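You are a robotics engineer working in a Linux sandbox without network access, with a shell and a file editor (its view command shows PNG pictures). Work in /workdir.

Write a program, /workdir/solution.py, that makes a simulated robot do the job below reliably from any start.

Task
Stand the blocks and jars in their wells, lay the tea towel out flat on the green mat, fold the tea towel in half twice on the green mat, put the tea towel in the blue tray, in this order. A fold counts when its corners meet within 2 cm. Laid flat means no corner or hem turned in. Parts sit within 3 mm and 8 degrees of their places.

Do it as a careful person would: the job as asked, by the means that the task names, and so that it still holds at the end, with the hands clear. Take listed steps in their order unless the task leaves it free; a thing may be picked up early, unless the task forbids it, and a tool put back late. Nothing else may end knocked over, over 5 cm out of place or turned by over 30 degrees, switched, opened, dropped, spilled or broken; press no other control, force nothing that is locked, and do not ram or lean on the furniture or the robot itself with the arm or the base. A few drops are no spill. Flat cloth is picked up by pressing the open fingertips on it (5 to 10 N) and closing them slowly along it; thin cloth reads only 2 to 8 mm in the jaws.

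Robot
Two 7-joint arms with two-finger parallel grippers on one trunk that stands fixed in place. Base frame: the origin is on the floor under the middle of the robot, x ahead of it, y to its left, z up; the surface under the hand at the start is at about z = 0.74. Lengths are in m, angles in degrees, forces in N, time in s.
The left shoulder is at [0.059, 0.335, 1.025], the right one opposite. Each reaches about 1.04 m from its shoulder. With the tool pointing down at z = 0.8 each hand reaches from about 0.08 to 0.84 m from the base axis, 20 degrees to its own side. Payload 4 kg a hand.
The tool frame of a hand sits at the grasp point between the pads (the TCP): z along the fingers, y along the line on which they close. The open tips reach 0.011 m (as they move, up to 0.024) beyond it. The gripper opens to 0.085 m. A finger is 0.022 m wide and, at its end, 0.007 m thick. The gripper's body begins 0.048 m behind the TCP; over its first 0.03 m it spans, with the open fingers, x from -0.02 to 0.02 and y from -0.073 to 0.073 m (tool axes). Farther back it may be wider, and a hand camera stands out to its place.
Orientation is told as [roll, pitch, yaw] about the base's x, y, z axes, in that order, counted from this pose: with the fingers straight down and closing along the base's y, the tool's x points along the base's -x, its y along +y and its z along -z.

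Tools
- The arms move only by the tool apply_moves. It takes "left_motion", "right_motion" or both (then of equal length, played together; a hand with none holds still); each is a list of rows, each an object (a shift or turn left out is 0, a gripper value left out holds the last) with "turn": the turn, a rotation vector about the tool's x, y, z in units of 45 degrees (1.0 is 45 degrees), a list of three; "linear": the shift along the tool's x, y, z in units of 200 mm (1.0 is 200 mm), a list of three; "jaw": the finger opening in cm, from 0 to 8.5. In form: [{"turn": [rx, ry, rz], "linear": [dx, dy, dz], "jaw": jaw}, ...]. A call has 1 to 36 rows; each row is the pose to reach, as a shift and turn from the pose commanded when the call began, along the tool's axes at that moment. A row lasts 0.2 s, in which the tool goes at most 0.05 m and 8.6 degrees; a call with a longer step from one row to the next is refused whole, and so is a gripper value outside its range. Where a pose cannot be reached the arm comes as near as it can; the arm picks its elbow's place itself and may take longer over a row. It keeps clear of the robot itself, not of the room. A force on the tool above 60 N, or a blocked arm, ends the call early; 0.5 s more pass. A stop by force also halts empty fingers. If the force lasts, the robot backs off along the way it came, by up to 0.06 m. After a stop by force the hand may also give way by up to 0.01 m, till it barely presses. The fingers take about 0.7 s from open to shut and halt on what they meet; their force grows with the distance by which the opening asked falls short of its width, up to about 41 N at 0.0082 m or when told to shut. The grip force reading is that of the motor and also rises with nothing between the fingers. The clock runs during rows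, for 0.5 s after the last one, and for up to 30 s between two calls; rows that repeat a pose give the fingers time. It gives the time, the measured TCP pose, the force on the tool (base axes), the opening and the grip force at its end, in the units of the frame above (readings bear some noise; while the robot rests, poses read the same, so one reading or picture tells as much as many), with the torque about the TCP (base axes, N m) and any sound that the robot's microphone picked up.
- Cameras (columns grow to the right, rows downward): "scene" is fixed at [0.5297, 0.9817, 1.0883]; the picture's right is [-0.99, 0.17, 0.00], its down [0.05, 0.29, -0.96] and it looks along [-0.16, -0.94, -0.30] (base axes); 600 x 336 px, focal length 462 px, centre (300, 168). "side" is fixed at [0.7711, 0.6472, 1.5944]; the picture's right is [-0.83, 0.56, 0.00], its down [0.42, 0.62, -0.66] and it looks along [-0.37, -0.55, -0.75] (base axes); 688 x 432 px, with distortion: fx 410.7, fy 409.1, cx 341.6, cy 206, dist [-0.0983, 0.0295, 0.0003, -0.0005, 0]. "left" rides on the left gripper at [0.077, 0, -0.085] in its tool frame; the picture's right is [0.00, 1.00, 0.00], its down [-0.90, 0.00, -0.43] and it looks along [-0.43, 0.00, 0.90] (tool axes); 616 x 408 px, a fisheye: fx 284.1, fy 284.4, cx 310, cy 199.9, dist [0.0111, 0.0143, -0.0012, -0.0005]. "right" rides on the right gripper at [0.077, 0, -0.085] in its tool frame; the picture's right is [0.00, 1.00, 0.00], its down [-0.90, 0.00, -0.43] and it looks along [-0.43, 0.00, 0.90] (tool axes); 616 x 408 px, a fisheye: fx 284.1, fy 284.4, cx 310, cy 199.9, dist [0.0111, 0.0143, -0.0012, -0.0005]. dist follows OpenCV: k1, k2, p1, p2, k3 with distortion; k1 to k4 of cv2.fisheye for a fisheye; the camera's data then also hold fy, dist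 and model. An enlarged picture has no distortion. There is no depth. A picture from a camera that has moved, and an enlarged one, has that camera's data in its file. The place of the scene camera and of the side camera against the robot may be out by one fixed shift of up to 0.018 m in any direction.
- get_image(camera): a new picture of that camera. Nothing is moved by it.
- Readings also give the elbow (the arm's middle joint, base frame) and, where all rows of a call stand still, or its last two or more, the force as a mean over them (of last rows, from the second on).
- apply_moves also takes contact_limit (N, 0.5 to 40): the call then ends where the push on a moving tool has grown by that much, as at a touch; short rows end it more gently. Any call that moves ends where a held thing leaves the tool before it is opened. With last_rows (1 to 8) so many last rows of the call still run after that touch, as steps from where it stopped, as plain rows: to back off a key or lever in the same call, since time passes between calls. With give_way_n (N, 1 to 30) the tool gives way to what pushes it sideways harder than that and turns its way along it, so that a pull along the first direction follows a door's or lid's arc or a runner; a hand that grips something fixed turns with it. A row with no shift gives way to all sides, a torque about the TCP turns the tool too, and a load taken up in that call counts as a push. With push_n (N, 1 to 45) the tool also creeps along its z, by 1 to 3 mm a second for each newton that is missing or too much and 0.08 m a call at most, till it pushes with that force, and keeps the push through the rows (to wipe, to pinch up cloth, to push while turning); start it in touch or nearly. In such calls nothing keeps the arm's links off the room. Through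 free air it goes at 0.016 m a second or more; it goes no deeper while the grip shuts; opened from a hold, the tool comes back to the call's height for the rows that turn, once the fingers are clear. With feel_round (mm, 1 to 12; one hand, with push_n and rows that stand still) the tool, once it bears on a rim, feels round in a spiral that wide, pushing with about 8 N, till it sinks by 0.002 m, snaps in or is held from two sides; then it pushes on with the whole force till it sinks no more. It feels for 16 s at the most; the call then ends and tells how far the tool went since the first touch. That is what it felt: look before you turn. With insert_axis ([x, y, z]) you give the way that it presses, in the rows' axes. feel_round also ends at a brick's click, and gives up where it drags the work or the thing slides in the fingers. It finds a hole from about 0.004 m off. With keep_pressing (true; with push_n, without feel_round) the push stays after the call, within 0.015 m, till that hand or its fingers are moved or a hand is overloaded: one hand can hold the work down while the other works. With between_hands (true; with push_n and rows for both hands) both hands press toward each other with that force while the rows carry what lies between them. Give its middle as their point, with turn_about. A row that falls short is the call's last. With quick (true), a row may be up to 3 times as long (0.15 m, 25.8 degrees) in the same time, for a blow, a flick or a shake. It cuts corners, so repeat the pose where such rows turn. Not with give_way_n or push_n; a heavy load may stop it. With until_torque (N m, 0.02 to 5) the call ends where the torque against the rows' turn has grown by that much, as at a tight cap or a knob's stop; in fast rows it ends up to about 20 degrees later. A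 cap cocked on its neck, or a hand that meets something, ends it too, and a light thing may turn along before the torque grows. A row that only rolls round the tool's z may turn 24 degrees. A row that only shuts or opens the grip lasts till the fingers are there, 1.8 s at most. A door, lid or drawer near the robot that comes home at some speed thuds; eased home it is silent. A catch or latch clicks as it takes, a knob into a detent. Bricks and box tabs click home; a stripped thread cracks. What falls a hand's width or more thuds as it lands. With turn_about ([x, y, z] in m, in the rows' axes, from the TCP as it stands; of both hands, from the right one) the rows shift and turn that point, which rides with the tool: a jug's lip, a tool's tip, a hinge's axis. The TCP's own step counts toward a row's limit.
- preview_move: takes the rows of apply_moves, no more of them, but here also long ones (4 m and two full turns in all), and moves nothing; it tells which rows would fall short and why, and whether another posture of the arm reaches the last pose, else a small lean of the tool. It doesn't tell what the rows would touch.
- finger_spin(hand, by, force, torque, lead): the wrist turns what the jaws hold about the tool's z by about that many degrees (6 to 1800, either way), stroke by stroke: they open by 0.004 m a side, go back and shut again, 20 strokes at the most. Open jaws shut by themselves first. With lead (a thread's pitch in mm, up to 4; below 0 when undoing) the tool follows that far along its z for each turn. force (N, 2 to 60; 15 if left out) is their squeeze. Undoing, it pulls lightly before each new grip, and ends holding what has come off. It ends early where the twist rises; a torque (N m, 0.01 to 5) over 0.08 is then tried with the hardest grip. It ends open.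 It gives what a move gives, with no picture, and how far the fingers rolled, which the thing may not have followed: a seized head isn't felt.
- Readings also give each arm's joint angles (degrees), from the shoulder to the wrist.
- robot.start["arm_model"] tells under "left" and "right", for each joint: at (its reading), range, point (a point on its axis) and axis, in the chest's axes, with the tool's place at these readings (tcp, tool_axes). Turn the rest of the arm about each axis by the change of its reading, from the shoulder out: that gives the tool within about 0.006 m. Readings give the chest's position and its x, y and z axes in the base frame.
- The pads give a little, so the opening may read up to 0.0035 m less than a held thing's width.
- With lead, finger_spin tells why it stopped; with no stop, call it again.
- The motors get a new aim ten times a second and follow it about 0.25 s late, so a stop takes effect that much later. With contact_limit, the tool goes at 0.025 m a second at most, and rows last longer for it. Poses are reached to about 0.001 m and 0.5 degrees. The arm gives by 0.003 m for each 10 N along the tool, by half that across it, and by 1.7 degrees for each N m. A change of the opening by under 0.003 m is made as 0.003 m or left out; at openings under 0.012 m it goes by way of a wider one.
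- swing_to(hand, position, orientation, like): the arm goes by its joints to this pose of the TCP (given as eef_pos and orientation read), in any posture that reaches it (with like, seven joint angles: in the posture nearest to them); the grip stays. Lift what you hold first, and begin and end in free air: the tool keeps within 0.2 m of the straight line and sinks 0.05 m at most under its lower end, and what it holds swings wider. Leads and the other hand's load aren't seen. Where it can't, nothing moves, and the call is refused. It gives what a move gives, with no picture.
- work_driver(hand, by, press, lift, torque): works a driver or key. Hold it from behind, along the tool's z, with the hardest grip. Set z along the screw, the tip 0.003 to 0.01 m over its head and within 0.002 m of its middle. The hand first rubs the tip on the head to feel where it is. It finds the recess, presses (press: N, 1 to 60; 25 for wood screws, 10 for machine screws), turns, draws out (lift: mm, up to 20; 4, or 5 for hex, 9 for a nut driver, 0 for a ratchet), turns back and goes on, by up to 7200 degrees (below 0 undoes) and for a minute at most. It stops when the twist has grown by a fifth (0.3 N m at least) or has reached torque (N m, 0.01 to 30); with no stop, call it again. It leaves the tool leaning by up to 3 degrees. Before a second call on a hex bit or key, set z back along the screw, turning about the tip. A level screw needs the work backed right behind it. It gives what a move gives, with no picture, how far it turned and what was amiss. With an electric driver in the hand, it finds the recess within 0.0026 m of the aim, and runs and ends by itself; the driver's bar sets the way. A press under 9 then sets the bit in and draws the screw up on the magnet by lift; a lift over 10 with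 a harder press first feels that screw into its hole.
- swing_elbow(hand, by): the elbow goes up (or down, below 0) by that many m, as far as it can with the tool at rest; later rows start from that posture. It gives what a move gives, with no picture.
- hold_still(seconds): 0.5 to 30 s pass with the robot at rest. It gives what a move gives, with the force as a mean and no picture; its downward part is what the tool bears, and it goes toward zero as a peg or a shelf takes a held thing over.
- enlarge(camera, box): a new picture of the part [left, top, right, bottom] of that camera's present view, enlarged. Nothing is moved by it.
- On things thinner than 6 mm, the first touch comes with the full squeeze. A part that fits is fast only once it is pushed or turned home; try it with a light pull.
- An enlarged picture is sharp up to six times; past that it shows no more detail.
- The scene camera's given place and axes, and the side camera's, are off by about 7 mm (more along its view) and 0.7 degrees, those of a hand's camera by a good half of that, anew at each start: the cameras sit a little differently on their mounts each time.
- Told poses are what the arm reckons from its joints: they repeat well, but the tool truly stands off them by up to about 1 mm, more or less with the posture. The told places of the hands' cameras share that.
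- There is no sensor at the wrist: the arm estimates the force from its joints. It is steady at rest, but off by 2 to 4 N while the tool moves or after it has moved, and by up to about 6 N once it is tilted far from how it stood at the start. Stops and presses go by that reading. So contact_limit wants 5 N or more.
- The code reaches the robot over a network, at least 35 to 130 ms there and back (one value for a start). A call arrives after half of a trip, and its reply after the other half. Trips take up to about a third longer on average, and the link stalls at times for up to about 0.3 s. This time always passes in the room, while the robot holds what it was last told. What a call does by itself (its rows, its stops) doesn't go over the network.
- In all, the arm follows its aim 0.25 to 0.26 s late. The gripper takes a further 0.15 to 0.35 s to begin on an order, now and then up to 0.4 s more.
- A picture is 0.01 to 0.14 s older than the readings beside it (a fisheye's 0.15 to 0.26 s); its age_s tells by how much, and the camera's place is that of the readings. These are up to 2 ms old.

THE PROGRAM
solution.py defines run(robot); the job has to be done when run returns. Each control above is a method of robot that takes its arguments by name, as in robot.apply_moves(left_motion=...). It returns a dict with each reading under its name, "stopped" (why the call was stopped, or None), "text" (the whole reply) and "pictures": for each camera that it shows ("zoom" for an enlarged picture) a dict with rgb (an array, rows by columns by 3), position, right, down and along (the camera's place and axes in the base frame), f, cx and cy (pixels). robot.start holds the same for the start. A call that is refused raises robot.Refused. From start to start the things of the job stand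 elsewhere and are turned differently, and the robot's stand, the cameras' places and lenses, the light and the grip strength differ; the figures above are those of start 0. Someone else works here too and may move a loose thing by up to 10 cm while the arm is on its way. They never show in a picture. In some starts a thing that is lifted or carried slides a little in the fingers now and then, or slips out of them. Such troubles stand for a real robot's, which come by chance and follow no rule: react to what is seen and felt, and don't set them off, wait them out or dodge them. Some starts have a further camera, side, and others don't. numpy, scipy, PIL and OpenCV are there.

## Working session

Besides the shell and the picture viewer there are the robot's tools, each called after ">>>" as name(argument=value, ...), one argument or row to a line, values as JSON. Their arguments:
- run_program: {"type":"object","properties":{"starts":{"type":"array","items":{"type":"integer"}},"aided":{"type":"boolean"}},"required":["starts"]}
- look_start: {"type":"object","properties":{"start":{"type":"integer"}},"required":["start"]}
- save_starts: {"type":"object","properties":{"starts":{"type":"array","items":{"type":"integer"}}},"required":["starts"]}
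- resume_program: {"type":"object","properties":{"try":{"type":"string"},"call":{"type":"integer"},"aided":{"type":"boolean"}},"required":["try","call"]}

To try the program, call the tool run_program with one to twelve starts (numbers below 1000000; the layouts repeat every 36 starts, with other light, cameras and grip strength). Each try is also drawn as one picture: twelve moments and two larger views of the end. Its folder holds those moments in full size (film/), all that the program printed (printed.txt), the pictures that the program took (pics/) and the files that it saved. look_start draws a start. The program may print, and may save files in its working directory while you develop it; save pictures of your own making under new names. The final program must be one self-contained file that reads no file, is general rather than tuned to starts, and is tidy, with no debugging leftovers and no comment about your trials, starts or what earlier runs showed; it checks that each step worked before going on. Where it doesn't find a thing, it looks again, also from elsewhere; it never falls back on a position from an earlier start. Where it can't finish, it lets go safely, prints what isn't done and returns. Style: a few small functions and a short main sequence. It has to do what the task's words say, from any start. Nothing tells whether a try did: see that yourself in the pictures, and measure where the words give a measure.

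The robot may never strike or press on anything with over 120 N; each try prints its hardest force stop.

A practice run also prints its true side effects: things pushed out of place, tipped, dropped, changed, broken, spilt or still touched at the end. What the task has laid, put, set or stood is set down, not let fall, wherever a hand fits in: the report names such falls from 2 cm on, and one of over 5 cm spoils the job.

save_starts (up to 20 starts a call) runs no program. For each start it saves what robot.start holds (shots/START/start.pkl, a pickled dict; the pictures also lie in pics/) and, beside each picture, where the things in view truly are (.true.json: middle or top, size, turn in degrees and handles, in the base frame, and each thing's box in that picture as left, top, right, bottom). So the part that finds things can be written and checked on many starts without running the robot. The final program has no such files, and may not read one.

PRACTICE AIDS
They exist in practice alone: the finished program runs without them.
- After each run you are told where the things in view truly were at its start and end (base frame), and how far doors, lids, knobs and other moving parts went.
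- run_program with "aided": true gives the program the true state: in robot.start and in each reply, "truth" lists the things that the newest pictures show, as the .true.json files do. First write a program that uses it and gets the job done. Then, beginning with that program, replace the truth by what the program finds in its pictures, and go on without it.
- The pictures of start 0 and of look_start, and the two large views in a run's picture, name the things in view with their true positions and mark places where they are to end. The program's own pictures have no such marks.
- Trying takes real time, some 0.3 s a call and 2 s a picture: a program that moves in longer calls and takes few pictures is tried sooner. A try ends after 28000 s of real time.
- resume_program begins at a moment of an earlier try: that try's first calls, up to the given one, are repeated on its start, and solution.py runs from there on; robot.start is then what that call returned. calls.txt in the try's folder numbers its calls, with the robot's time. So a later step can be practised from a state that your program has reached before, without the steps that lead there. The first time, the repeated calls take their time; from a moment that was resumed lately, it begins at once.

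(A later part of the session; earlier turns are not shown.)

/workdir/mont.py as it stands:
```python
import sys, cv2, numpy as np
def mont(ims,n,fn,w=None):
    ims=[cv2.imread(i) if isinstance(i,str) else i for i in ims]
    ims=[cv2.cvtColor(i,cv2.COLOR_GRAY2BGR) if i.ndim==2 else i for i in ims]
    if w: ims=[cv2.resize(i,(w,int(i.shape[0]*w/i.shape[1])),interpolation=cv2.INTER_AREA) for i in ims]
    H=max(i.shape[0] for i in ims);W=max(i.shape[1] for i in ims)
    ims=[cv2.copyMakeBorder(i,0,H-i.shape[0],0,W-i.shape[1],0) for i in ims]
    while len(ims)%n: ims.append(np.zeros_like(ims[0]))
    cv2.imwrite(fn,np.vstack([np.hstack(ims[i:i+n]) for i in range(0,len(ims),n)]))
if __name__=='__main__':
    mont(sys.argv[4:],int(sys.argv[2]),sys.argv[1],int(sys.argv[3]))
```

```bash
cd /workdir && cat /tmp/f4.py | head -40; python3 /tmp/f4.py 2>&1 | tail -50
```

```text
import re,glob,sys,numpy as np
def arr(s): return np.array(eval(s.replace(' ',',')),float)
for d in sorted(sum([glob.glob('/workdir/runs/%s_*'%r) for r in sys.argv[1:]],[])):
    L=open(d+'/log.txt').read().split('\n'); c0=None
    for i,l in enumerate(L):
        if l.startswith(('REL checked','REL start')): c0=arr(re.search(r'(\[\[.*?\]\])',l).group(1))+[*eval(re.search(r' at (\[[-0-9, ]*\])',l).group(1)),0]
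        if l.startswith('REL pinched') and c0 is not None:
            c=arr(re.search(r'(\[\[.*?\]\])',l).group(1))+[*eval(re.search(r' at (\[[-0-9, ]*\])',l).group(1)),0]
            far=sorted(np.argsort(-c0[:,0])[:2],key=lambda k:c0[k,2]+c0[3-k,2])
            mv=[x for x in L[i-6:i] if ' mv ' in x]; b=[x.split()[1:] for x in L[i:i+10] if x.startswith('behind')]
            H=[arr(m)*1000 for m in re.findall(r' [lr] (\[.*?\])',mv[-1])]; O=re.findall(r' [lr] \[.*?\] (\[.*?\])',mv[-1]); F=re.findall(r'F(\[.*?\]) w(\S+) g(\S+)',mv[-1])
            print(d[-12:].replace('_start',' '),'x%d u%+3d z0 %s'%(c0[far[0],0],c0[far[0],0]-c0[far[1],0],(c0[far,2]-c0[:,2].min()).astype(int)),'pinched rel hand',*[(c[k]-at).astype(int) for k in far for at in [np.r_[H[0][:2],c[:,2].min()]]],'z',H[0][2],O[0],*F[0],'|',' '.join('%s %s/%s w%.1f'%(x[0][0],x[2],x[1],float(x[3])*1000) for x in b))
```

```bash
cd /workdir && python3 /tmp/f3.py 2>&1 | tail -40; grep -h '^shear' runs/083_*/log.txt | tr '\n' ' '
```

```text
shear 5.6778 shear -3.05 shear -9.6434 shear -5.9115 shear -11.821 shear 6.7399 shear -16.0141 shear -7.9539 shear -6.91 shear -8.4009 shear 8.2274 shear -3.1837 
```

```bash
cd /workdir && python3 /tmp/f4.py 065 073 082 083 2>&1 | cut -c1-210
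```

```text
065 145 x587 u +7 z0 [0 0] pinched rel hand [ 0 13  0] [ 0  5 10] z 765.9 [-3.8 0.0 -90.5] [1.5 1.7 7.0] 0.0032 14 | l 0/77 w3.2 r 0/77 w8.7
065 146 x703 u +3 z0 [0 0] pinched rel hand [0 8 1] [ 0 14 32] z 765.9 [-3.9 -0.3 -89.9] [3.2 0.7 6.6] 0.0031 25 | l 0/77 w3.1 r 0/77 w8.7
065 148 x585 u +2 z0 [1 0] pinched rel hand [-1  7  5] [ 3 12 14] z 766.3 [-3.8 -0.1 -89.9] [1.7 -1.5 7.3] 0.0090 24 | l 0/77 w9.0 r 0/77 w2.7
065 161 x585 u +6 z0 [0 5] pinched rel hand [ 0 10  0] [ 0 16  6] z 765.5999999999999 [-3.8 -0.3 -90.5] [4.9 2.0 4.9] 0.0061 13 | l 0/77 w4.6 r 0/77 w12.2
065 162 x654 u +8 z0 [1 0] pinched rel hand [ 0  5 15] [0 8 9] z 765.5999999999999 [-3.7 -0.3 -89.6] [1.7 -1.2 6.2] 0.0036 10 | l 0/77 w3.6 r 0/77 w5.0
065 165 x751 u +0 z0 [ 8 10] pinched rel hand [0 2 1] [ 0 11 34] z 766.3 [-4.1 -0.1 -90.3] [2.5 -0.8 6.1] 0.0037 12 | l 0/77 w3.1 r 0/77 w5.3
065 168 x633 u -4 z0 [0 0] pinched rel hand [ 5 15 19] [2 6 0] z 766.1 [-3.7 -0.2 -90.3] [2.8 -1.0 6.7] 0.0112 25 | l 49/77 w11.2 r 0/77 w8.7
065 168 x648 u -5 z0 [2 0] pinched rel hand [ 0 11 33] [0 7 0] z 766.0 [-3.8 -0.2 -92.9] [1.9 -0.8 6.5] 0.0040 26 | l 0/77 w3.2 r 0/77 w5.5
065 171 x629 u -3 z0 [0 1] pinched rel hand [5 8 0] [ 0 15  3] z 766.5999999999999 [-3.8 -0.2 -90.4] [4.8 -1.3 7.1] 0.0060 14 | l 0/77 w3.2 r 0/77 w6.0
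065 173 x715 u +5 z0 [0 6] pinched rel hand [ 2 15  2] [ 4 10 22] z 766.0 [-4.0 0.1 -91.2] [2.0 0.8 7.4] 0.0109 20 | l 0/77 w10.9 r 0/77 w9.9
065 175 x655 u -2 z0 [0 5] pinched rel hand [ 0 16  0] [ 0 -5 10] z 766.4 [-4.3 -0.1 -92.5] [1.6 -0.9 6.4] 0.0043 8 | l 0/77 w4.0 r 0/77 w2.3
065 179 x590 u+10 z0 [2 2] pinched rel hand [-1  8  2] [ 0 13 33] z 766.4 [-3.5 -0.2 -90.3] [-2.0 -0.7 6.4] 0.0036 16 | l 0/77 w3.2 r 0/77 w4.9
073 157 x660 u -3 z0 [0 2] pinched rel hand [19 52 11] [12 39 12] z 766.0 [-3.8 -0.1 -91.7] [2.4 -0.9 6.3] 0.0062 13 | l 0/77 w5.9 r 0/77 w10.9
073 157 x644 u -4 z0 [0 3] pinched rel hand [13 26 13] [27 24  9] z 766.1 [-4.0 0.1 -90.0] [3.3 -1.7 7.4] 0.0027 34 | l 6/77 w2.7 r 0/77 w5.9
073 168 x640 u +6 z0 [4 6] pinched rel hand [20 23 16] [23 34 24] z 765.3 [-3.4 0.0 -89.8] [1.4 0.1 7.0] 0.0051 17 | l 11/77 w4.7 r 0/77 w9.1
073 183 x586 u +5 z0 [1 0] pinched rel hand [28 42  6] [22 46 27] z 765.0 [-4.0 -0.1 -90.5] [0.8 -0.9 8.1] 0.0111 24 | l 64/77 w11.1 r 0/77 w10.1
073 183 x588 u +5 z0 [1 0] pinched rel hand [28 40  1] [20 48 29] z 765.1 [-3.8 0.3 -90.9] [-0.3 0.9 6.7] 0.0115 23 | l 61/77 w11.5 r 0/77 w6.1
073 183 x589 u +4 z0 [1 0] pinched rel hand [27 38 11] [25 46 24] z 765.1 [-4.0 -0.1 -91.4] [0.7 -0.2 7.2] 0.0124 24 | l 0/77 w12.4 r 0/77 w6.3
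073 184 x577 u -3 z0 [0 5] pinched rel hand [10 36 11] [13 14 40] z 765.9 [-4.0 -0.2 -91.0] [1.8 -1.8 6.2] 0.0023 30 | l 61/77 w2.3 r 0/77 w5.7
073 184 x575 u -2 z0 [0 8] pinched rel hand [24 39  0] [ 7 54 17] z 765.5999999999999 [-4.1 -0.1 -90.3] [1.2 -2.0 7.1] 0.0042 41 | l 0/77 w4.2 r 0/77 w6.1
073 184 x575 u +1 z0 [1 3] pinched rel hand [14 32  8] [27 34 16] z 765.4 [-4.0 -0.1 -89.0] [-0.2 -1.4 6.6] 0.0087 41 | l 1/77 w8.7 r 0/77 w12.2
073 196 x658 u +6 z0 [0 0] pinched rel hand [25 38  4] [25 45 15] z 765.7 [-3.5 -0.1 -89.8] [3.5 -1.7 5.9] 0.0072 23 | l 0/77 w4.0 r 0/77 w7.9
073 201 x758 u +6 z0 [0 1] pinched rel hand [23 43  2] [25 47 20] z 766.4 [-3.6 -6.2 -89.6] [3.8 1.3 7.5] 0.0059 13 | l 5/77 w5.6 r 0/77 w4.3
073 202 x762 u +9 z0 [4 1] pinched rel hand [32 33  5] [20 47 25] z 766.7 [-3.7 -26.3 -89.9] [4.7 1.3 5.6] 0.0119 30 | l 68/77 w11.9 r 0/77 w8.3
073 206 x704 u -2 z0 [0 1] pinched rel hand [29 25  2] [21 29 20] z 765.9 [-3.9 0.1 -89.9] [3.7 -0.7 6.9] 0.0043 40 | l 5/77 w4.1 r 0/77 w7.6
073 210 x627 u -1 z0 [0 1] pinched rel hand [12 49  2] [21 49 11] z 765.4 [-3.8 -0.4 -90.6] [2.2 0.9 7.1] 0.0092 16 | l 0/77 w6.8 r 0/77 w5.5
083 224 x706 u+12 z0 [1 0] pinched rel hand [ 0 13  4] [ 4 14 15] z 766.2 [-3.5 -0.2 -89.9] [1.8 -1.2 6.6] 0.0064 21 | l 0/77 w3.6 r 0/77 w5.2
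083 226 x708 u+11 z0 [0 4] pinched rel hand [1 2 7] [ 2 18  3] z 766.2 [-4.1 -0.2 -89.4] [1.6 -1.1 5.7] 0.0117 31 | l 43/77 w11.7 r 0/77 w2.4
083 226 x705 u+11 z0 [2 1] pinched rel hand [ 0  0 14] [ 0 15 11] z 766.3 [-4.0 0.0 -89.3] [0.5 -1.7 6.6] 0.0048 7 | l 0/77 w2.7 r 0/77 w8.7
083 229 x650 u +0 z0 [0 3] pinched rel hand [ 4 13  0] [ 5 13 16] z 766.1 [-3.6 0.1 -89.8] [5.7 -1.7 8.2] 0.0119 16 | l 66/77 w11.9 r 0/77 w6.4
083 229 x645 u -1 z0 [0 2] pinched rel hand [0 8 0] [ 0 14  3] z 766.3 [-3.3 -0.1 -90.0] [4.3 -3.9 7.0] 0.0064 11 | l 0/77 w6.4 r 0/77 w6.1
083 238 x757 u +6 z0 [0 3] pinched rel hand [0 2 1] [0 2 5] z 767.7 [-4.0 -15.3 -89.7] [3.2 1.2 5.0] 0.0030 10 | l 52/77 w2.7 r 0/77 w7.6
083 238 x757 u +2 z0 [2 3] pinched rel hand [0 3 0] [ 0  8 12] z 767.5999999999999 [-4.3 -17.0 -89.6] [3.3 -0.1 8.1] 0.0030 32 | l 0/77 w2.7 r 0/77 w6.1
083 242 x708 u +3 z0 [0 0] pinched rel hand [0 4 0] [ 0 11  5] z 766.3 [-4.1 -0.3 -91.3] [3.3 -0.7 7.2] 0.0035 43 | l 0/77 w3.5 r 0/77 w3.5
083 245 x718 u +8 z0 [1 3] pinched rel hand [ 0  4 12] [ 1  7 33] z 766.0 [-4.0 0.1 -91.4] [2.1 -1.5 5.9] 0.0029 36 | l 0/77 w2.9 r 0/77 w4.0
083 247 x652 u +4 z0 [0 3] pinched rel hand [ 1 11  0] [ 1 15  5] z 766.2 [-3.9 -0.3 -90.1] [2.1 1.2 5.3] 0.0077 15 | l 0/77 w4.8 r 0/77 w8.8
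```

```bash
cd /workdir && for d in runs/0{65,73,82,83}_*; do if grep -q '^REL T pinched' $d/log.txt; then echo $d; grep -B1 -E '^REL (T pinched|T off)' $d/log.txt | grep '^REL' | cut -c1-120;  awk '/^REL T pinched/{f=1} f&&/ mv /{print $0}' $d/log.txt | grep -o 'w0\.[0-9]* g[0-9]*' | head -5 | tr '\n' ' '; echo; fi; done
```

```text
runs/065_start145
REL T pinched [[6 2 10] [1 4 14] [-8 -2 3] [2 -4 1]] at [261, 179] spread 16 w 85.1 8.7
REL T off [[4 0 14] [-2 -2 19] [-8 -2 6] [6 4 7]] at [264, -108] spread 15 w 85.1 70.8
w0.0069 g25 w0.0069 g26 w0.0708 g0 w0.0708 g0 w0.0708 g0 
runs/065_start146
REL T pinched [[-35 -1 1] [-33 -3 0] [39 0 7] [30 5 18]] at [410, 89] spread 74 w 85.1 4.5
REL T off [[-18 2 5] [-11 6 4] [44 -8 12] [-15 0 10]] at [454, -223] spread 63 w 85.1 70.3
w0.0045 g26 w0.0045 g25 w0.0703 g0 w0.0703 g0 w0.0703 g0 
runs/065_start148
REL T pinched [[20 0 6] [-4 4 8] [-8 0 5] [-8 -4 3]] at [284, 102] spread 28 w 84.6 6.2
REL T off [[22 -1 10] [-6 1 11] [-8 -1 9] [-8 0 7]] at [288, -208] spread 30 w 84.6 71.0
w0.0059 g12 w0.0059 g12 w0.0710 g0 w0.0710 g0 w0.0710 g0 
runs/065_start161
REL T pinched [[10 2 13] [3 7 10] [-10 -3 2] [-2 -7 0]] at [271, 175] spread 23 w 85.1 6.8
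REL T off [[0 -10 16] [-1 3 13] [-4 3 7] [6 4 4]] at [288, -98] spread 19 w 85.1 70.3
w0.0034 g7 w0.0042 g24 w0.0703 g0 w0.0703 g0 w0.0703 g0 
runs/065_start162
REL T pinched [[10 -8 5] [1 1 11] [-9 5 2] [-2 3 0]] at [339, 93] spread 23 w 85.1 7.9
REL T off [[8 -6 9] [1 -2 16] [-8 2 6] [0 6 4]] at [375, -248] spread 19 w 85.1 70.9
w0.0079 g28 w0.0079 g27 w0.0709 g0 w0.0709 g0 w0.0709 g0 
runs/065_start165
REL T pinched [[14 3 15] [-6 3 6] [-10 1 1] [0 -6 0]] at [436, 191] spread 28 w 84.9 3.7
REL T off [[6 -3 21] [-8 -5 7] [-8 -3 4] [9 11 4]] at [444, -94] spread 24 w 84.9 70.7
w0.0037 g20 w0.0037 g21 w0.0707 g0 w0.0707 g0 w0.0707 g0 
runs/065_start168
REL T pinched [[6 2 11] [-4 8 5] [-10 6 2] [7 -14 1]] at [340, 102] spread 26 w 85.1 4.0
REL T off [[0 -4 13] [-8 0 10] [-10 0 6] [18 4 15]] at [336, -262] spread 31 w 85.1 70.5
w0.0036 g26 w0.0036 g26 w0.0705 g0 w0.0705 g0 w0.0705 g0 
runs/065_start171
REL T pinched [[-9 -8 0] [-5 -1 1] [-3 6 6] [16 4 9]] at [320, 127] spread 29 w 85.2 7.6
REL T off [[-4 -1 6] [-4 -2 8] [-6 -1 11] [14 4 15]] at [310, -164] spread 21 w 85.2 70.4
w0.0036 g4 w0.0036 g4 w0.0704 g0 w0.0704 g0 w0.0704 g0 
runs/065_start173
REL T pinched [[8 -2 10] [-2 0 5] [-6 2 4] [0 -1 2]] at [402, 104] spread 15 w 85.3 15.2
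REL T off [[-2 -12 38] [-9 -10 34] [-10 -8 33] [22 29 2]] at [416, -220] spread 60 w 85.3 70.4
w0.0143 g23 w0.0143 g22 w0.0704 g0 w0.0704 g0 w0.0704 g0 
runs/065_start175
REL T pinched [[13 2 11] [2 -4 12] [-5 2 6] [-11 0 2]] at [346, 96] spread 26 w 85.1 3.2
REL T off [[11 2 16] [1 -2 16] [-5 -1 12] [-6 2 6]] at [360, -302] spread 20 w 85.1 70.0
w0.0032 g39 w0.0032 g39 w0.0032 g39 w0.0700 g0 w0.0700 g0 
runs/065_start179
REL T pinched [[6 -2 10] [-4 2 4] [-6 2 1] [4 -2 0]] at [268, 114] spread 15 w 85.1 4.0
REL T off [[-1 -12 15] [-5 0 9] [-4 4 5] [9 9 4]] at [277, -162] spread 26 w 85.1 70.4
w0.0036 g9 w0.0036 g10 w0.0704 g0 w0.0704 g0 w0.0704 g0 
runs/073_start168
REL T pinched [[13 -2 16] [-5 3 11] [-7 1 4] [-1 -2 0]] at [318, 93] spread 24 w 84.7 8.7
REL T off [[8 -3 18] [-6 -1 13] [-6 -2 8] [5 7 4]] at [334, -262] spread 17 w 84.7 70.5
w0.0080 g20 w0.0036 g8 w0.0036 g7 w0.0705 g0 w0.0705 g0 
runs/073_start183
REL T pinched [[72 -22 5] [-26 12 6] [-28 8 1] [-18 2 0]] at [288, 94] spread 104 w 85.3 3.6
REL T off [[72 -7 9] [-28 2 9] [-28 0 6] [-16 4 4]] at [296, -226] spread 101 w 85.3 70.3
w0.0036 g25 w0.0036 g25 w0.0036 g25 w0.0703 g0 w0.0703 g0 
runs/073_start196
REL T pinched [[6 -1 11] [-6 5 5] [-4 2 3] [4 -5 0]] at [332, 133] spread 16 w 85.2 3.2
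REL T off [[5 -4 14] [-6 4 9] [-5 0 6] [6 0 4]] at [369, -166] spread 14 w 85.2 70.1
w0.0032 g40 w0.0032 g40 w0.0032 g40 w0.0701 g0 w0.0701 g0 
runs/073_start201
REL T pinched [[1 6 24] [-7 12 22] [-9 2 1] [14 -18 0]] at [440, 194] spread 43 w 84.8 8.5
REL T off [[4 -1 16] [-5 1 11] [-5 -2 5] [7 3 4]] at [466, -80] spread 14 w 84.8 70.7
w0.0068 g10 w0.0068 g11 w0.0068 g11 w0.0707 g0 w0.0707 g0 
runs/073_start206
REL T pinched [[1 2 0] [3 6 1] [-8 -8 15] [4 0 16]] at [393, 182] spread 22 w 85.3 10.0
REL T off [[4 8 4] [4 6 6] [-6 -2 17] [0 -12 12]] at [408, -114] spread 22 w 85.3 70.5
w0.0097 g36 w0.0097 g36 w0.0097 g36 w0.0705 g0 w0.0705 g0 
runs/073_start210
REL T pinched [[-8 -1 2] [-2 -2 0] [14 -3 21] [-4 5 5]] at [320, 103] spread 29 w 85.1 12.1
REL T off [[4 11 36] [32 9 55] [-18 -19 20] [-20 0 11]] at [336, -179] spread 69 w 85.1 70.0
w0.0112 g19 w0.0112 g19 w0.0112 g19 w0.0700 g0 w0.0700 g0 
runs/083_start224
REL T pinched [[3 0 11] [-1 5 10] [-5 -2 2] [2 -2 0]] at [368, 102] spread 13 w 85.2 10.4
REL T off [[-2 -12 14] [-2 4 14] [-4 2 6] [8 6 4]] at [432, -250] spread 24 w 85.2 66.4
w0.0100 g31 w0.0096 g30 w0.0096 g31 w0.0664 g0 w0.0664 g0 
runs/083_start229
REL T pinched [[5 2 12] [-2 4 12] [0 -2 3] [-4 -3 0]] at [332, 105] spread 16 w 85.3 8.1
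REL T off [[4 2 16] [-4 0 15] [0 -4 7] [0 1 4]] at [366, -194] spread 13 w 85.3 66.1
w0.0081 g17 w0.0081 g16 w0.0081 g16 w0.0661 g0 w0.0661 g0 
runs/083_start242
REL T pinched [[2 -6 13] [-2 3 16] [-2 1 1] [3 1 0]] at [395, 176] spread 17 w 85.1 6.1
REL T off [[-4 -11 17] [-6 -5 18] [-4 -6 4] [15 22 5]] at [437, -123] spread 40 w 85.1 65.6
w0.0048 g43 w0.0048 g43 w0.0048 g42 w0.0656 g0 w0.0656 g0 
runs/083_start245
REL T pinched [[7 -2 6] [-8 1 3] [-4 2 1] [4 -1 0]] at [395, 96] spread 16 w 85.2 6.8
REL T off [[6 0 10] [-7 -1 7] [-4 0 5] [4 0 4]] at [414, -235] spread 13 w 85.2 66.4
w0.0068 g19 w0.0068 g19 w0.0068 g20 w0.0664 g0 w0.0664 g0 
runs/083_start247
REL T pinched [[4 2 14] [-2 4 14] [-2 -2 3] [0 -4 1]] at [322, 100] spread 16 w 85.1 8.3
REL T off [[3 -2 16] [-3 2 16] [-2 -2 8] [2 2 7]] at [360, -314] spread 10 w 85.1 65.9
w0.0051 g17 w0.0051 g17 w0.0061 g19 w0.0659 g0 w0.0659 g0 
```

```bash
cd /workdir && cat src/off.py; grep -n -A12 '^def sample' src/vision.py; grep -n -A26 '^class TopView' src/vision.py; grep -E '^(SEE|==)' runs/083_start{218,237,230,236}/log.txt | cut -d/ -f2- | sed 's/083_start//;s/.log.txt//' | cut -c1-130
```

```text
# offline helpers
import pickle,glob,json,sys,time,cv2,numpy as np
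from mont import mont
np.set_printoptions(precision=4,suppress=True,linewidth=200)
def load(run):
    D=pickle.load(open(run+'/data.pkl','rb')); files=sorted(glob.glob(run+'/pics/*zoom.png'))
    tags=[k for k in D if not k.startswith('truth')]
    for k,f in zip(tags,files): D[k]['rgb']=cv2.imread(f)[...,::-1].copy()
    return D
def pic(f):
    d=json.load(open(f[:-4]+'.json')); d={k:np.array(v) if isinstance(v,list) else v for k,v in d.items()}; d['rgb']=cv2.imread(f)[...,::-1].copy(); return d
RUNS=sorted(r[:-9] for r in glob.glob('runs/01[34]_*/data.pkl'))
def bgr(x): return np.clip(x,0,255).astype(np.uint8)[...,::-1].copy()
def show(top): return bgr(top.rgb).transpose(1,0,2)[::-1,::-1].copy()   # x up, y left
def spx(top,xy):
    p=(np.asarray(xy)[:2]-top.corner)*1000; return (int(round(top.rgb.shape[0]-1-p[1])),int(round(top.rgb.shape[1]-1-p[0])))
def balanced(p,mount=np.zeros(6)):
    v=View(p); return View(p,mount,MAT_COLOUR/np.median(v.rgb[green_patch(v)],0))
def dbg(f):
    d=pickle.load(open(f,'rb')); run=f.rsplit('/',1)[0]
    if run not in _P: _P[run]=[(x,np.array(json.load(open(x))['position'])) for x in sorted(glob.glob(run+'/pics/*zoom.json'))]
    V=[]; tool=Pose(**d['tool'])
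    for (p,) in d['views']:
        x=min(_P[run],key=lambda e:np.linalg.norm(e[1]-p['position'])+1e-4*abs(json.load(open(e[0]))['cx']-p['cx']) if np.linalg.norm(e[1]-p['position'])<0.001 else 9)[0]
        p=dict(p,rgb=cv2.imread(x[:-5]+'.png')[...,::-1].copy())
        A=np.column_stack([p[k] for k in ('right','down','along')])@np.array([[0,-.9,-.43],[1,0,0],[0,-.43,.9]]).T
        t=pose_from(p['position']-A@[0.077,0,-0.085],A,0) if len(d['views'])>1 else tool
        V.append(View(p,d['mount'],d['gain'],hand_boxes(t,d['width'])[:4]))
    K={k.name:k for k in KINDS}
    d.update(views=V,tool=tool,parts=[Thing(K[n].model,a,p,K[n]) for n,a,p in d['parts']],holder=Thing(holder_model(WELLS),*d['holder']))
    return d
_P={}
10:def sample(image, pixels):
11-    """The image's values at pixel positions (any shape, the last axis being column and row); 0 outside."""
12-    flat = np.asarray(pixels, np.float32).reshape(-1, 2)
13-    padded = np.concatenate([flat, np.zeros((1024 - len(flat) % 1024, 2), np.float32)]).reshape(-1, 1024, 2)
14-    values = cv2.remap(image, padded, None, cv2.INTER_LINEAR)
15-    return values.reshape((-1,) + image.shape[2:])[:len(flat)].reshape(np.shape(pixels)[:-1] + image.shape[2:])
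16-
17-
18-def softened(errors, scale):
19-    """Errors for a least-squares fit in which those far over `scale` count for little."""
20-    return np.sign(errors) * scale * np.sqrt(np.log1p((errors / scale) ** 2))
21-
22-
148:class TopView:
149-    """A picture laid out on a level: one pixel to the millimetre, columns along x and rows along y."""
150-
151-    def __init__(self, view, middle, size, z=TABLE_Z + 0.002):
152-        self.corner = np.asarray(middle)[:2] - np.asarray(size) / 2
153-        columns, rows = (np.arange(int(side * 1000)) for side in size)
154-        self.xy = self.place(np.dstack(np.meshgrid(columns, rows)))
155-        pixels = view.project(np.insert(self.xy, 2, z, axis=2))
156-        self.rgb, self.clear = sample(view.rgb, pixels), sample(view.clear, pixels) > 0.5
157-
158-    def place(self, pixels):
159-        return self.corner + np.asarray(pixels) / 1000
160-
161-    def read(self, image, xy):
162-        return sample(image.astype(np.float32), (np.asarray(xy) - self.corner) * 1000)
163-
164-
165-@dataclass
166-class Frame:
167-    """The middle of something that lies on the table, and how it is turned."""
168-    middle: np.ndarray
169-    turn: float = 0.0
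170-
171-    @property
172-    def ahead(self):
173-        return direction(self.turn)
174-
218:== PARTS
218:SEE 33 area 0.24 tips [0.06, 0.58, -0.5, -0.17, -0.13, 0.36, 0.0] motifs 2 hems [] 
218:SEE 44 area 0.33 tips [0.01, 0.11, 0.73, -0.15, 0.47] motifs 3 hems [] cut
218:== pull
218:SEE 64 area 0.61 tips [0.46, 1.15, 1.15, 1.09] motifs 10 hems [] 
218:SEE 77 area 0.26 tips [-0.45, 0.04, -0.25, 0.02, -1.08, -0.42, -0.42] motifs 2 hems [] cut
218:SEE 93 area 0.66 tips [-0.0, 1.13, 0.0, -0.74, -0.39, -0.39] motifs 10 hems [] cut
218:== pull
218:SEE 99 area 0.67 tips [1.12, 0.0, -0.62, -0.4] motifs 11 hems [] cut
218:SEE 101 area 0.67 tips [1.13, 0.0, -0.77, -0.39] motifs 11 hems [] 
218:== lay
218:SEE 121 area 0.95 tips [0.47, 1.15, 1.13, 0.53] motifs 15 hems [(39, 411), (12, 438)] 
218:== wipe
218:SEE 130 area 0.96 tips [0.32, 1.15, 1.12, 0.52] motifs 15 hems [(22, 430), (12, 437)] 
218:== slide
218:SEE 144 area 0.97 tips [0.73, 1.15, 1.12, 0.11] motifs 15 hems [(18, 433), (12, 441)] 
218:== slide
218:SEE 158 area 0.99 tips [1.09, 1.15, 1.15, 0.7] motifs 15 hems [(16, 430), (8, 454)] 
218:== slide
218:SEE 172 area 0.99 tips [0.78, 1.15, 1.15, 0.06] motifs 15 hems [(16, 434), (8, 451)] 
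218:== lay
218:SEE 192 area 0.85 tips [1.0, 0.46, 1.14, -0.34] motifs 10 hems [] 
218:== lay
218:SEE 212 area 0.99 tips [1.15, 1.15, 1.15, -0.41] motifs 15 hems [(9, 448), (10, 443)] 
218:== slide
218:SEE 226 area 1.00 tips [1.15, 1.15, 1.15, -0.41] motifs 15 hems [(7, 455), (11, 449)] 
218:== slide
218:SEE 240 area 1.01 tips [1.15, 1.15, 1.15, 0.92] motifs 15 hems [(8, 454), (9, 452)] 
218:== turn
218:SEE 260 area 0.86 tips [1.11, 1.15, 0.19, 0.99] motifs 11 hems [(3, 452), (54, 432)] 
218:== wipe
218:SEE 269 area 0.87 tips [1.15, 1.15, -0.17, 0.93] motifs 13 hems [(3, 452), (45, 451)] 
218:== slide
237:== PARTS
237:SEE 33 area 0.23 tips [1.0, 0.1, -0.25, 0.51, -0.18, -0.83, 0.0] motifs 3 hems [] 
237:SEE 45 area 0.41 tips [0.0, -0.11, -0.49, 0.04] motifs 5 hems [] cut
237:== pull
237:SEE 65 area 0.58 tips [-0.45, -0.12, 1.15, 1.15] motifs 9 hems [] cut
237:SEE 67 area 0.58 tips [-0.55, 0.13, 1.15, 1.15] motifs 10 hems [] 
237:== lay
237:SEE 87 area 0.94 tips [0.63, 1.13, 1.15, -0.32] motifs 14 hems [(24, 421), (25, 441)] 
237:== slide
237:SEE 101 area 0.98 tips [1.15, 1.15, 0.81] motifs 15 hems [(22, 442), (15, 441)] 
237:== slide
237:SEE 115 area 0.98 tips [1.15, 1.15, 1.04] motifs 15 hems [(21, 442), (14, 448)] 
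237:== wipe
237:SEE 126 area 0.99 tips [1.15, 1.15, 1.06] motifs 15 hems [(20, 442), (13, 449)] 
237:== slide
237:SEE 140 area 0.99 tips [1.15, 1.15, 1.07] motifs 15 hems [(20, 445), (13, 449)] cut
237:SEE 142 area 0.99 tips [1.15, 1.15, 1.0] motifs 15 hems [(20, 446), (13, 449)] 
237:== wipe
237:SEE 153 area 0.99 tips [1.15, 1.15, 1.01] motifs 15 hems [(20, 444), (13, 450)] cut
237:SEE 155 area 0.99 tips [1.15, 1.15, 1.0] motifs 15 hems [(20, 443), (13, 449)] cut
237:== slide
237:SEE 169 area 0.99 tips [1.15, 1.15, 1.09] motifs 15 hems [(20, 445), (13, 451)] 
237:== lay
237:SEE 189 area 0.86 tips [0.0, 0.35, -0.09, 1.15] motifs 10 hems [] cut
237:SEE 191 area 0.86 tips [0.96, 1.15, -0.14] motifs 10 hems [] 
237:== lay
237:SEE 211 area 0.83 tips [0.82, 0.13, 1.15] motifs 10 hems [] cut
237:SEE 213 area 0.84 tips [0.77, 0.18, 1.15] motifs 10 hems [] 
237:== lay
237:SEE 234 area 0.84 tips [0.46, 0.65, 1.15] motifs 10 hems [] cut
237:SEE 236 area 0.84 tips [0.55, 1.15, 0.79] motifs 10 hems [] 
237:SEE 248 area 0.33 tips [-0.85, 0.72, 0.41, 0.0, -0.26] motifs 2 hems [] cut
237:SEE 264 area 0.38 tips [-0.23, -0.48, -0.39, 0.13] motifs 5 hems [] cut
237:== pull
237:SEE 271 area 0.46 tips [0.09, 0.16, 0.06] motifs 8 hems [] 
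237:== mishap
237:SEE 283 area 0.47 tips [0.01, 0.45, 0.75] motifs 8 hems [] cut
237:SEE 285 area 0.47 tips [-0.0, 0.22, 0.51] motifs 8 hems [] 
237:SEE 297 area 0.33 tips [-0.31, 1.03, 0.0, -0.32, -0.58] motifs 3 hems [] cut
237:== pull
230:== PARTS
230:SEE 33 area 0.22 tips [0.04, -0.12, 0.52, 0.23] motifs 2 hems [] 
230:SEE 44 area 0.33 tips [0.0, 0.0, -1.47, 0.37, 1.01, 0.15] motifs 4 hems [] cut
230:== pull
230:SEE 65 area 0.59 tips [0.89, -0.6, 0.96, 1.15] motifs 8 hems [] cut
230:SEE 67 area 0.58 tips [-0.51, 1.01, 1.15, 0.8] motifs 9 hems [] 
230:== lay
230:SEE 87 area 0.78 tips [0.24, 1.15, 1.15, 0.0] motifs 13 hems [(48, 404), (105, 431)] 
230:== mishap
230:SEE 105 area 0.46 tips [1.0, 1.15, 0.0] motifs 7 hems [] 
230:SEE 117 area 0.33 tips [-0.46, 0.0, -1.18, -1.34, 0.0] motifs 3 hems [] cut
230:SEE 133 area 0.55 tips [0.0, 1.15, 1.13, -0.13, -0.43] motifs 8 hems [] cut
230:== pull
230:SEE 151 area 0.96 tips [1.08, 0.41, -0.62, 1.15] motifs 15 hems [(30, 407), (19, 434)] 
230:== slide
230:SEE 165 area 0.97 tips [0.5, 1.15, 0.79] motifs 15 hems [(30, 409), (19, 434)] 
230:== lay
230:SEE 185 area 0.94 tips [1.15, 0.5, 1.15, -0.55] motifs 15 hems [(34, 423), (30, 436)] 
230:== wipe
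230:SEE 194 area 0.94 tips [1.15, 0.5, 1.15, -0.53] motifs 15 hems [(34, 419), (31, 437)] 
230:== slide
230:SEE 208 area 0.94 tips [1.15, 0.5, 1.15, -0.48] motifs 15 hems [(34, 425), (32, 431)] 
230:== lay
230:SEE 228 area 0.76 tips [0.57, -0.09, 1.0, 1.15] motifs 9 hems [] cut
230:SEE 230 area 0.75 tips [0.73, -0.02, 1.0, 1.15] motifs 10 hems [] 
230:== lay
230:SEE 250 area 0.91 tips [1.15, 0.82, 1.0, 1.11] motifs 13 hems [(53, 397), (24, 420)] 
230:== wipe
230:SEE 259 area 0.93 tips [1.15, 0.45, 0.93, 1.09] motifs 15 hems [(31, 419), (25, 420)] 
230:== slide
230:SEE 273 area 0.93 tips [1.15, 0.68, 1.0, 1.1] motifs 15 hems [(29, 423), (25, 416)] 
230:== slide
230:SEE 287 area 0.93 tips [1.15, 0.91, 1.0, 1.13] motifs 15 hems [(28, 420), (25, 422)] 
230:== slide
236:== PARTS
236:SEE 33 area 0.27 tips [0.36, 0.32, 0.0, -0.54, -0.77, 1.0] motifs 5 hems [] 
236:SEE 44 area 0.20 tips [0.45, -0.23, -1.47, -0.09, 0.72] motifs 2 hems [] 
236:== mishap
236:SEE 60 area 0.24 tips [-0.06, 0.5, -0.77, -0.31, 0.27, -0.57] motifs 4 hems [] 
236:SEE 72 area 0.39 tips [-0.02, -0.8, -0.19] motifs 4 hems [] cut
236:== pull
236:SEE 92 area 0.52 tips [-0.24, -1.06, 0.89, 1.15, 0.0] motifs 8 hems [] cut
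236:SEE 94 area 0.52 tips [-1.06, -1.24, 0.74, 1.15, 0.0] motifs 8 hems [] 
236:SEE 106 area 0.38 tips [0.0, 0.01, 0.34] motifs 4 hems [] 
236:SEE 122 area 0.52 tips [-1.4, 0.0, 0.0, -0.2, 0.0, 1.15, 1.14] motifs 8 hems [] cut
236:== pull
236:SEE 140 area 0.99 tips [1.15, 1.15, 1.15, 1.15] motifs 15 hems [(2, 452), (11, 448)] 
236:== slide
236:SEE 154 area 1.00 tips [1.15, 1.15, 1.15, 1.15] motifs 15 hems [(2, 457), (10, 445)] 
236:== slide
236:SEE 168 area 1.00 tips [1.15, 1.15, 1.15, 1.15] motifs 15 hems [(1, 455), (8, 453)] 
236:== turn
236:SEE 188 area 0.88 tips [1.15, 1.15, -0.06, 0.34] motifs 13 hems [(8, 456), (57, 443)] 
236:== lay
236:SEE 208 area 0.96 tips [0.08, 1.15, 1.15, 1.15] motifs 15 hems [(33, 423), (8, 445)] 
236:== wipe
236:SEE 219 area 0.95 tips [0.31, 1.15, 1.15, 1.15] motifs 15 hems [(35, 424), (6, 444)] 
236:== slide
236:SEE 233 area 0.96 tips [0.45, 1.15, 1.15, 1.15] motifs 15 hems [(35, 427), (7, 445)] 
236:== lay
236:SEE 254 area 0.16 tips [-0.02, 0.72, 1.09] motifs 2 hems [] cut
236:SEE 258 area 0.54 tips [-0.26, -0.11, 1.15, 1.09] motifs 9 hems [] 
236:== lay
236:SEE 278 area 0.99 tips [1.15, 1.15, 1.15, 1.14] motifs 15 hems [(3, 447), (8, 455)] 
236:== None
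236:== FLAT
```

```bash
cd /workdir && python3 mont.py v/m.png 4 430 runs/083_start230/t{151,185,208,287}.jpg runs/083_start237/t{087,169,191,213}.jpg
```

```text
(no output)
```

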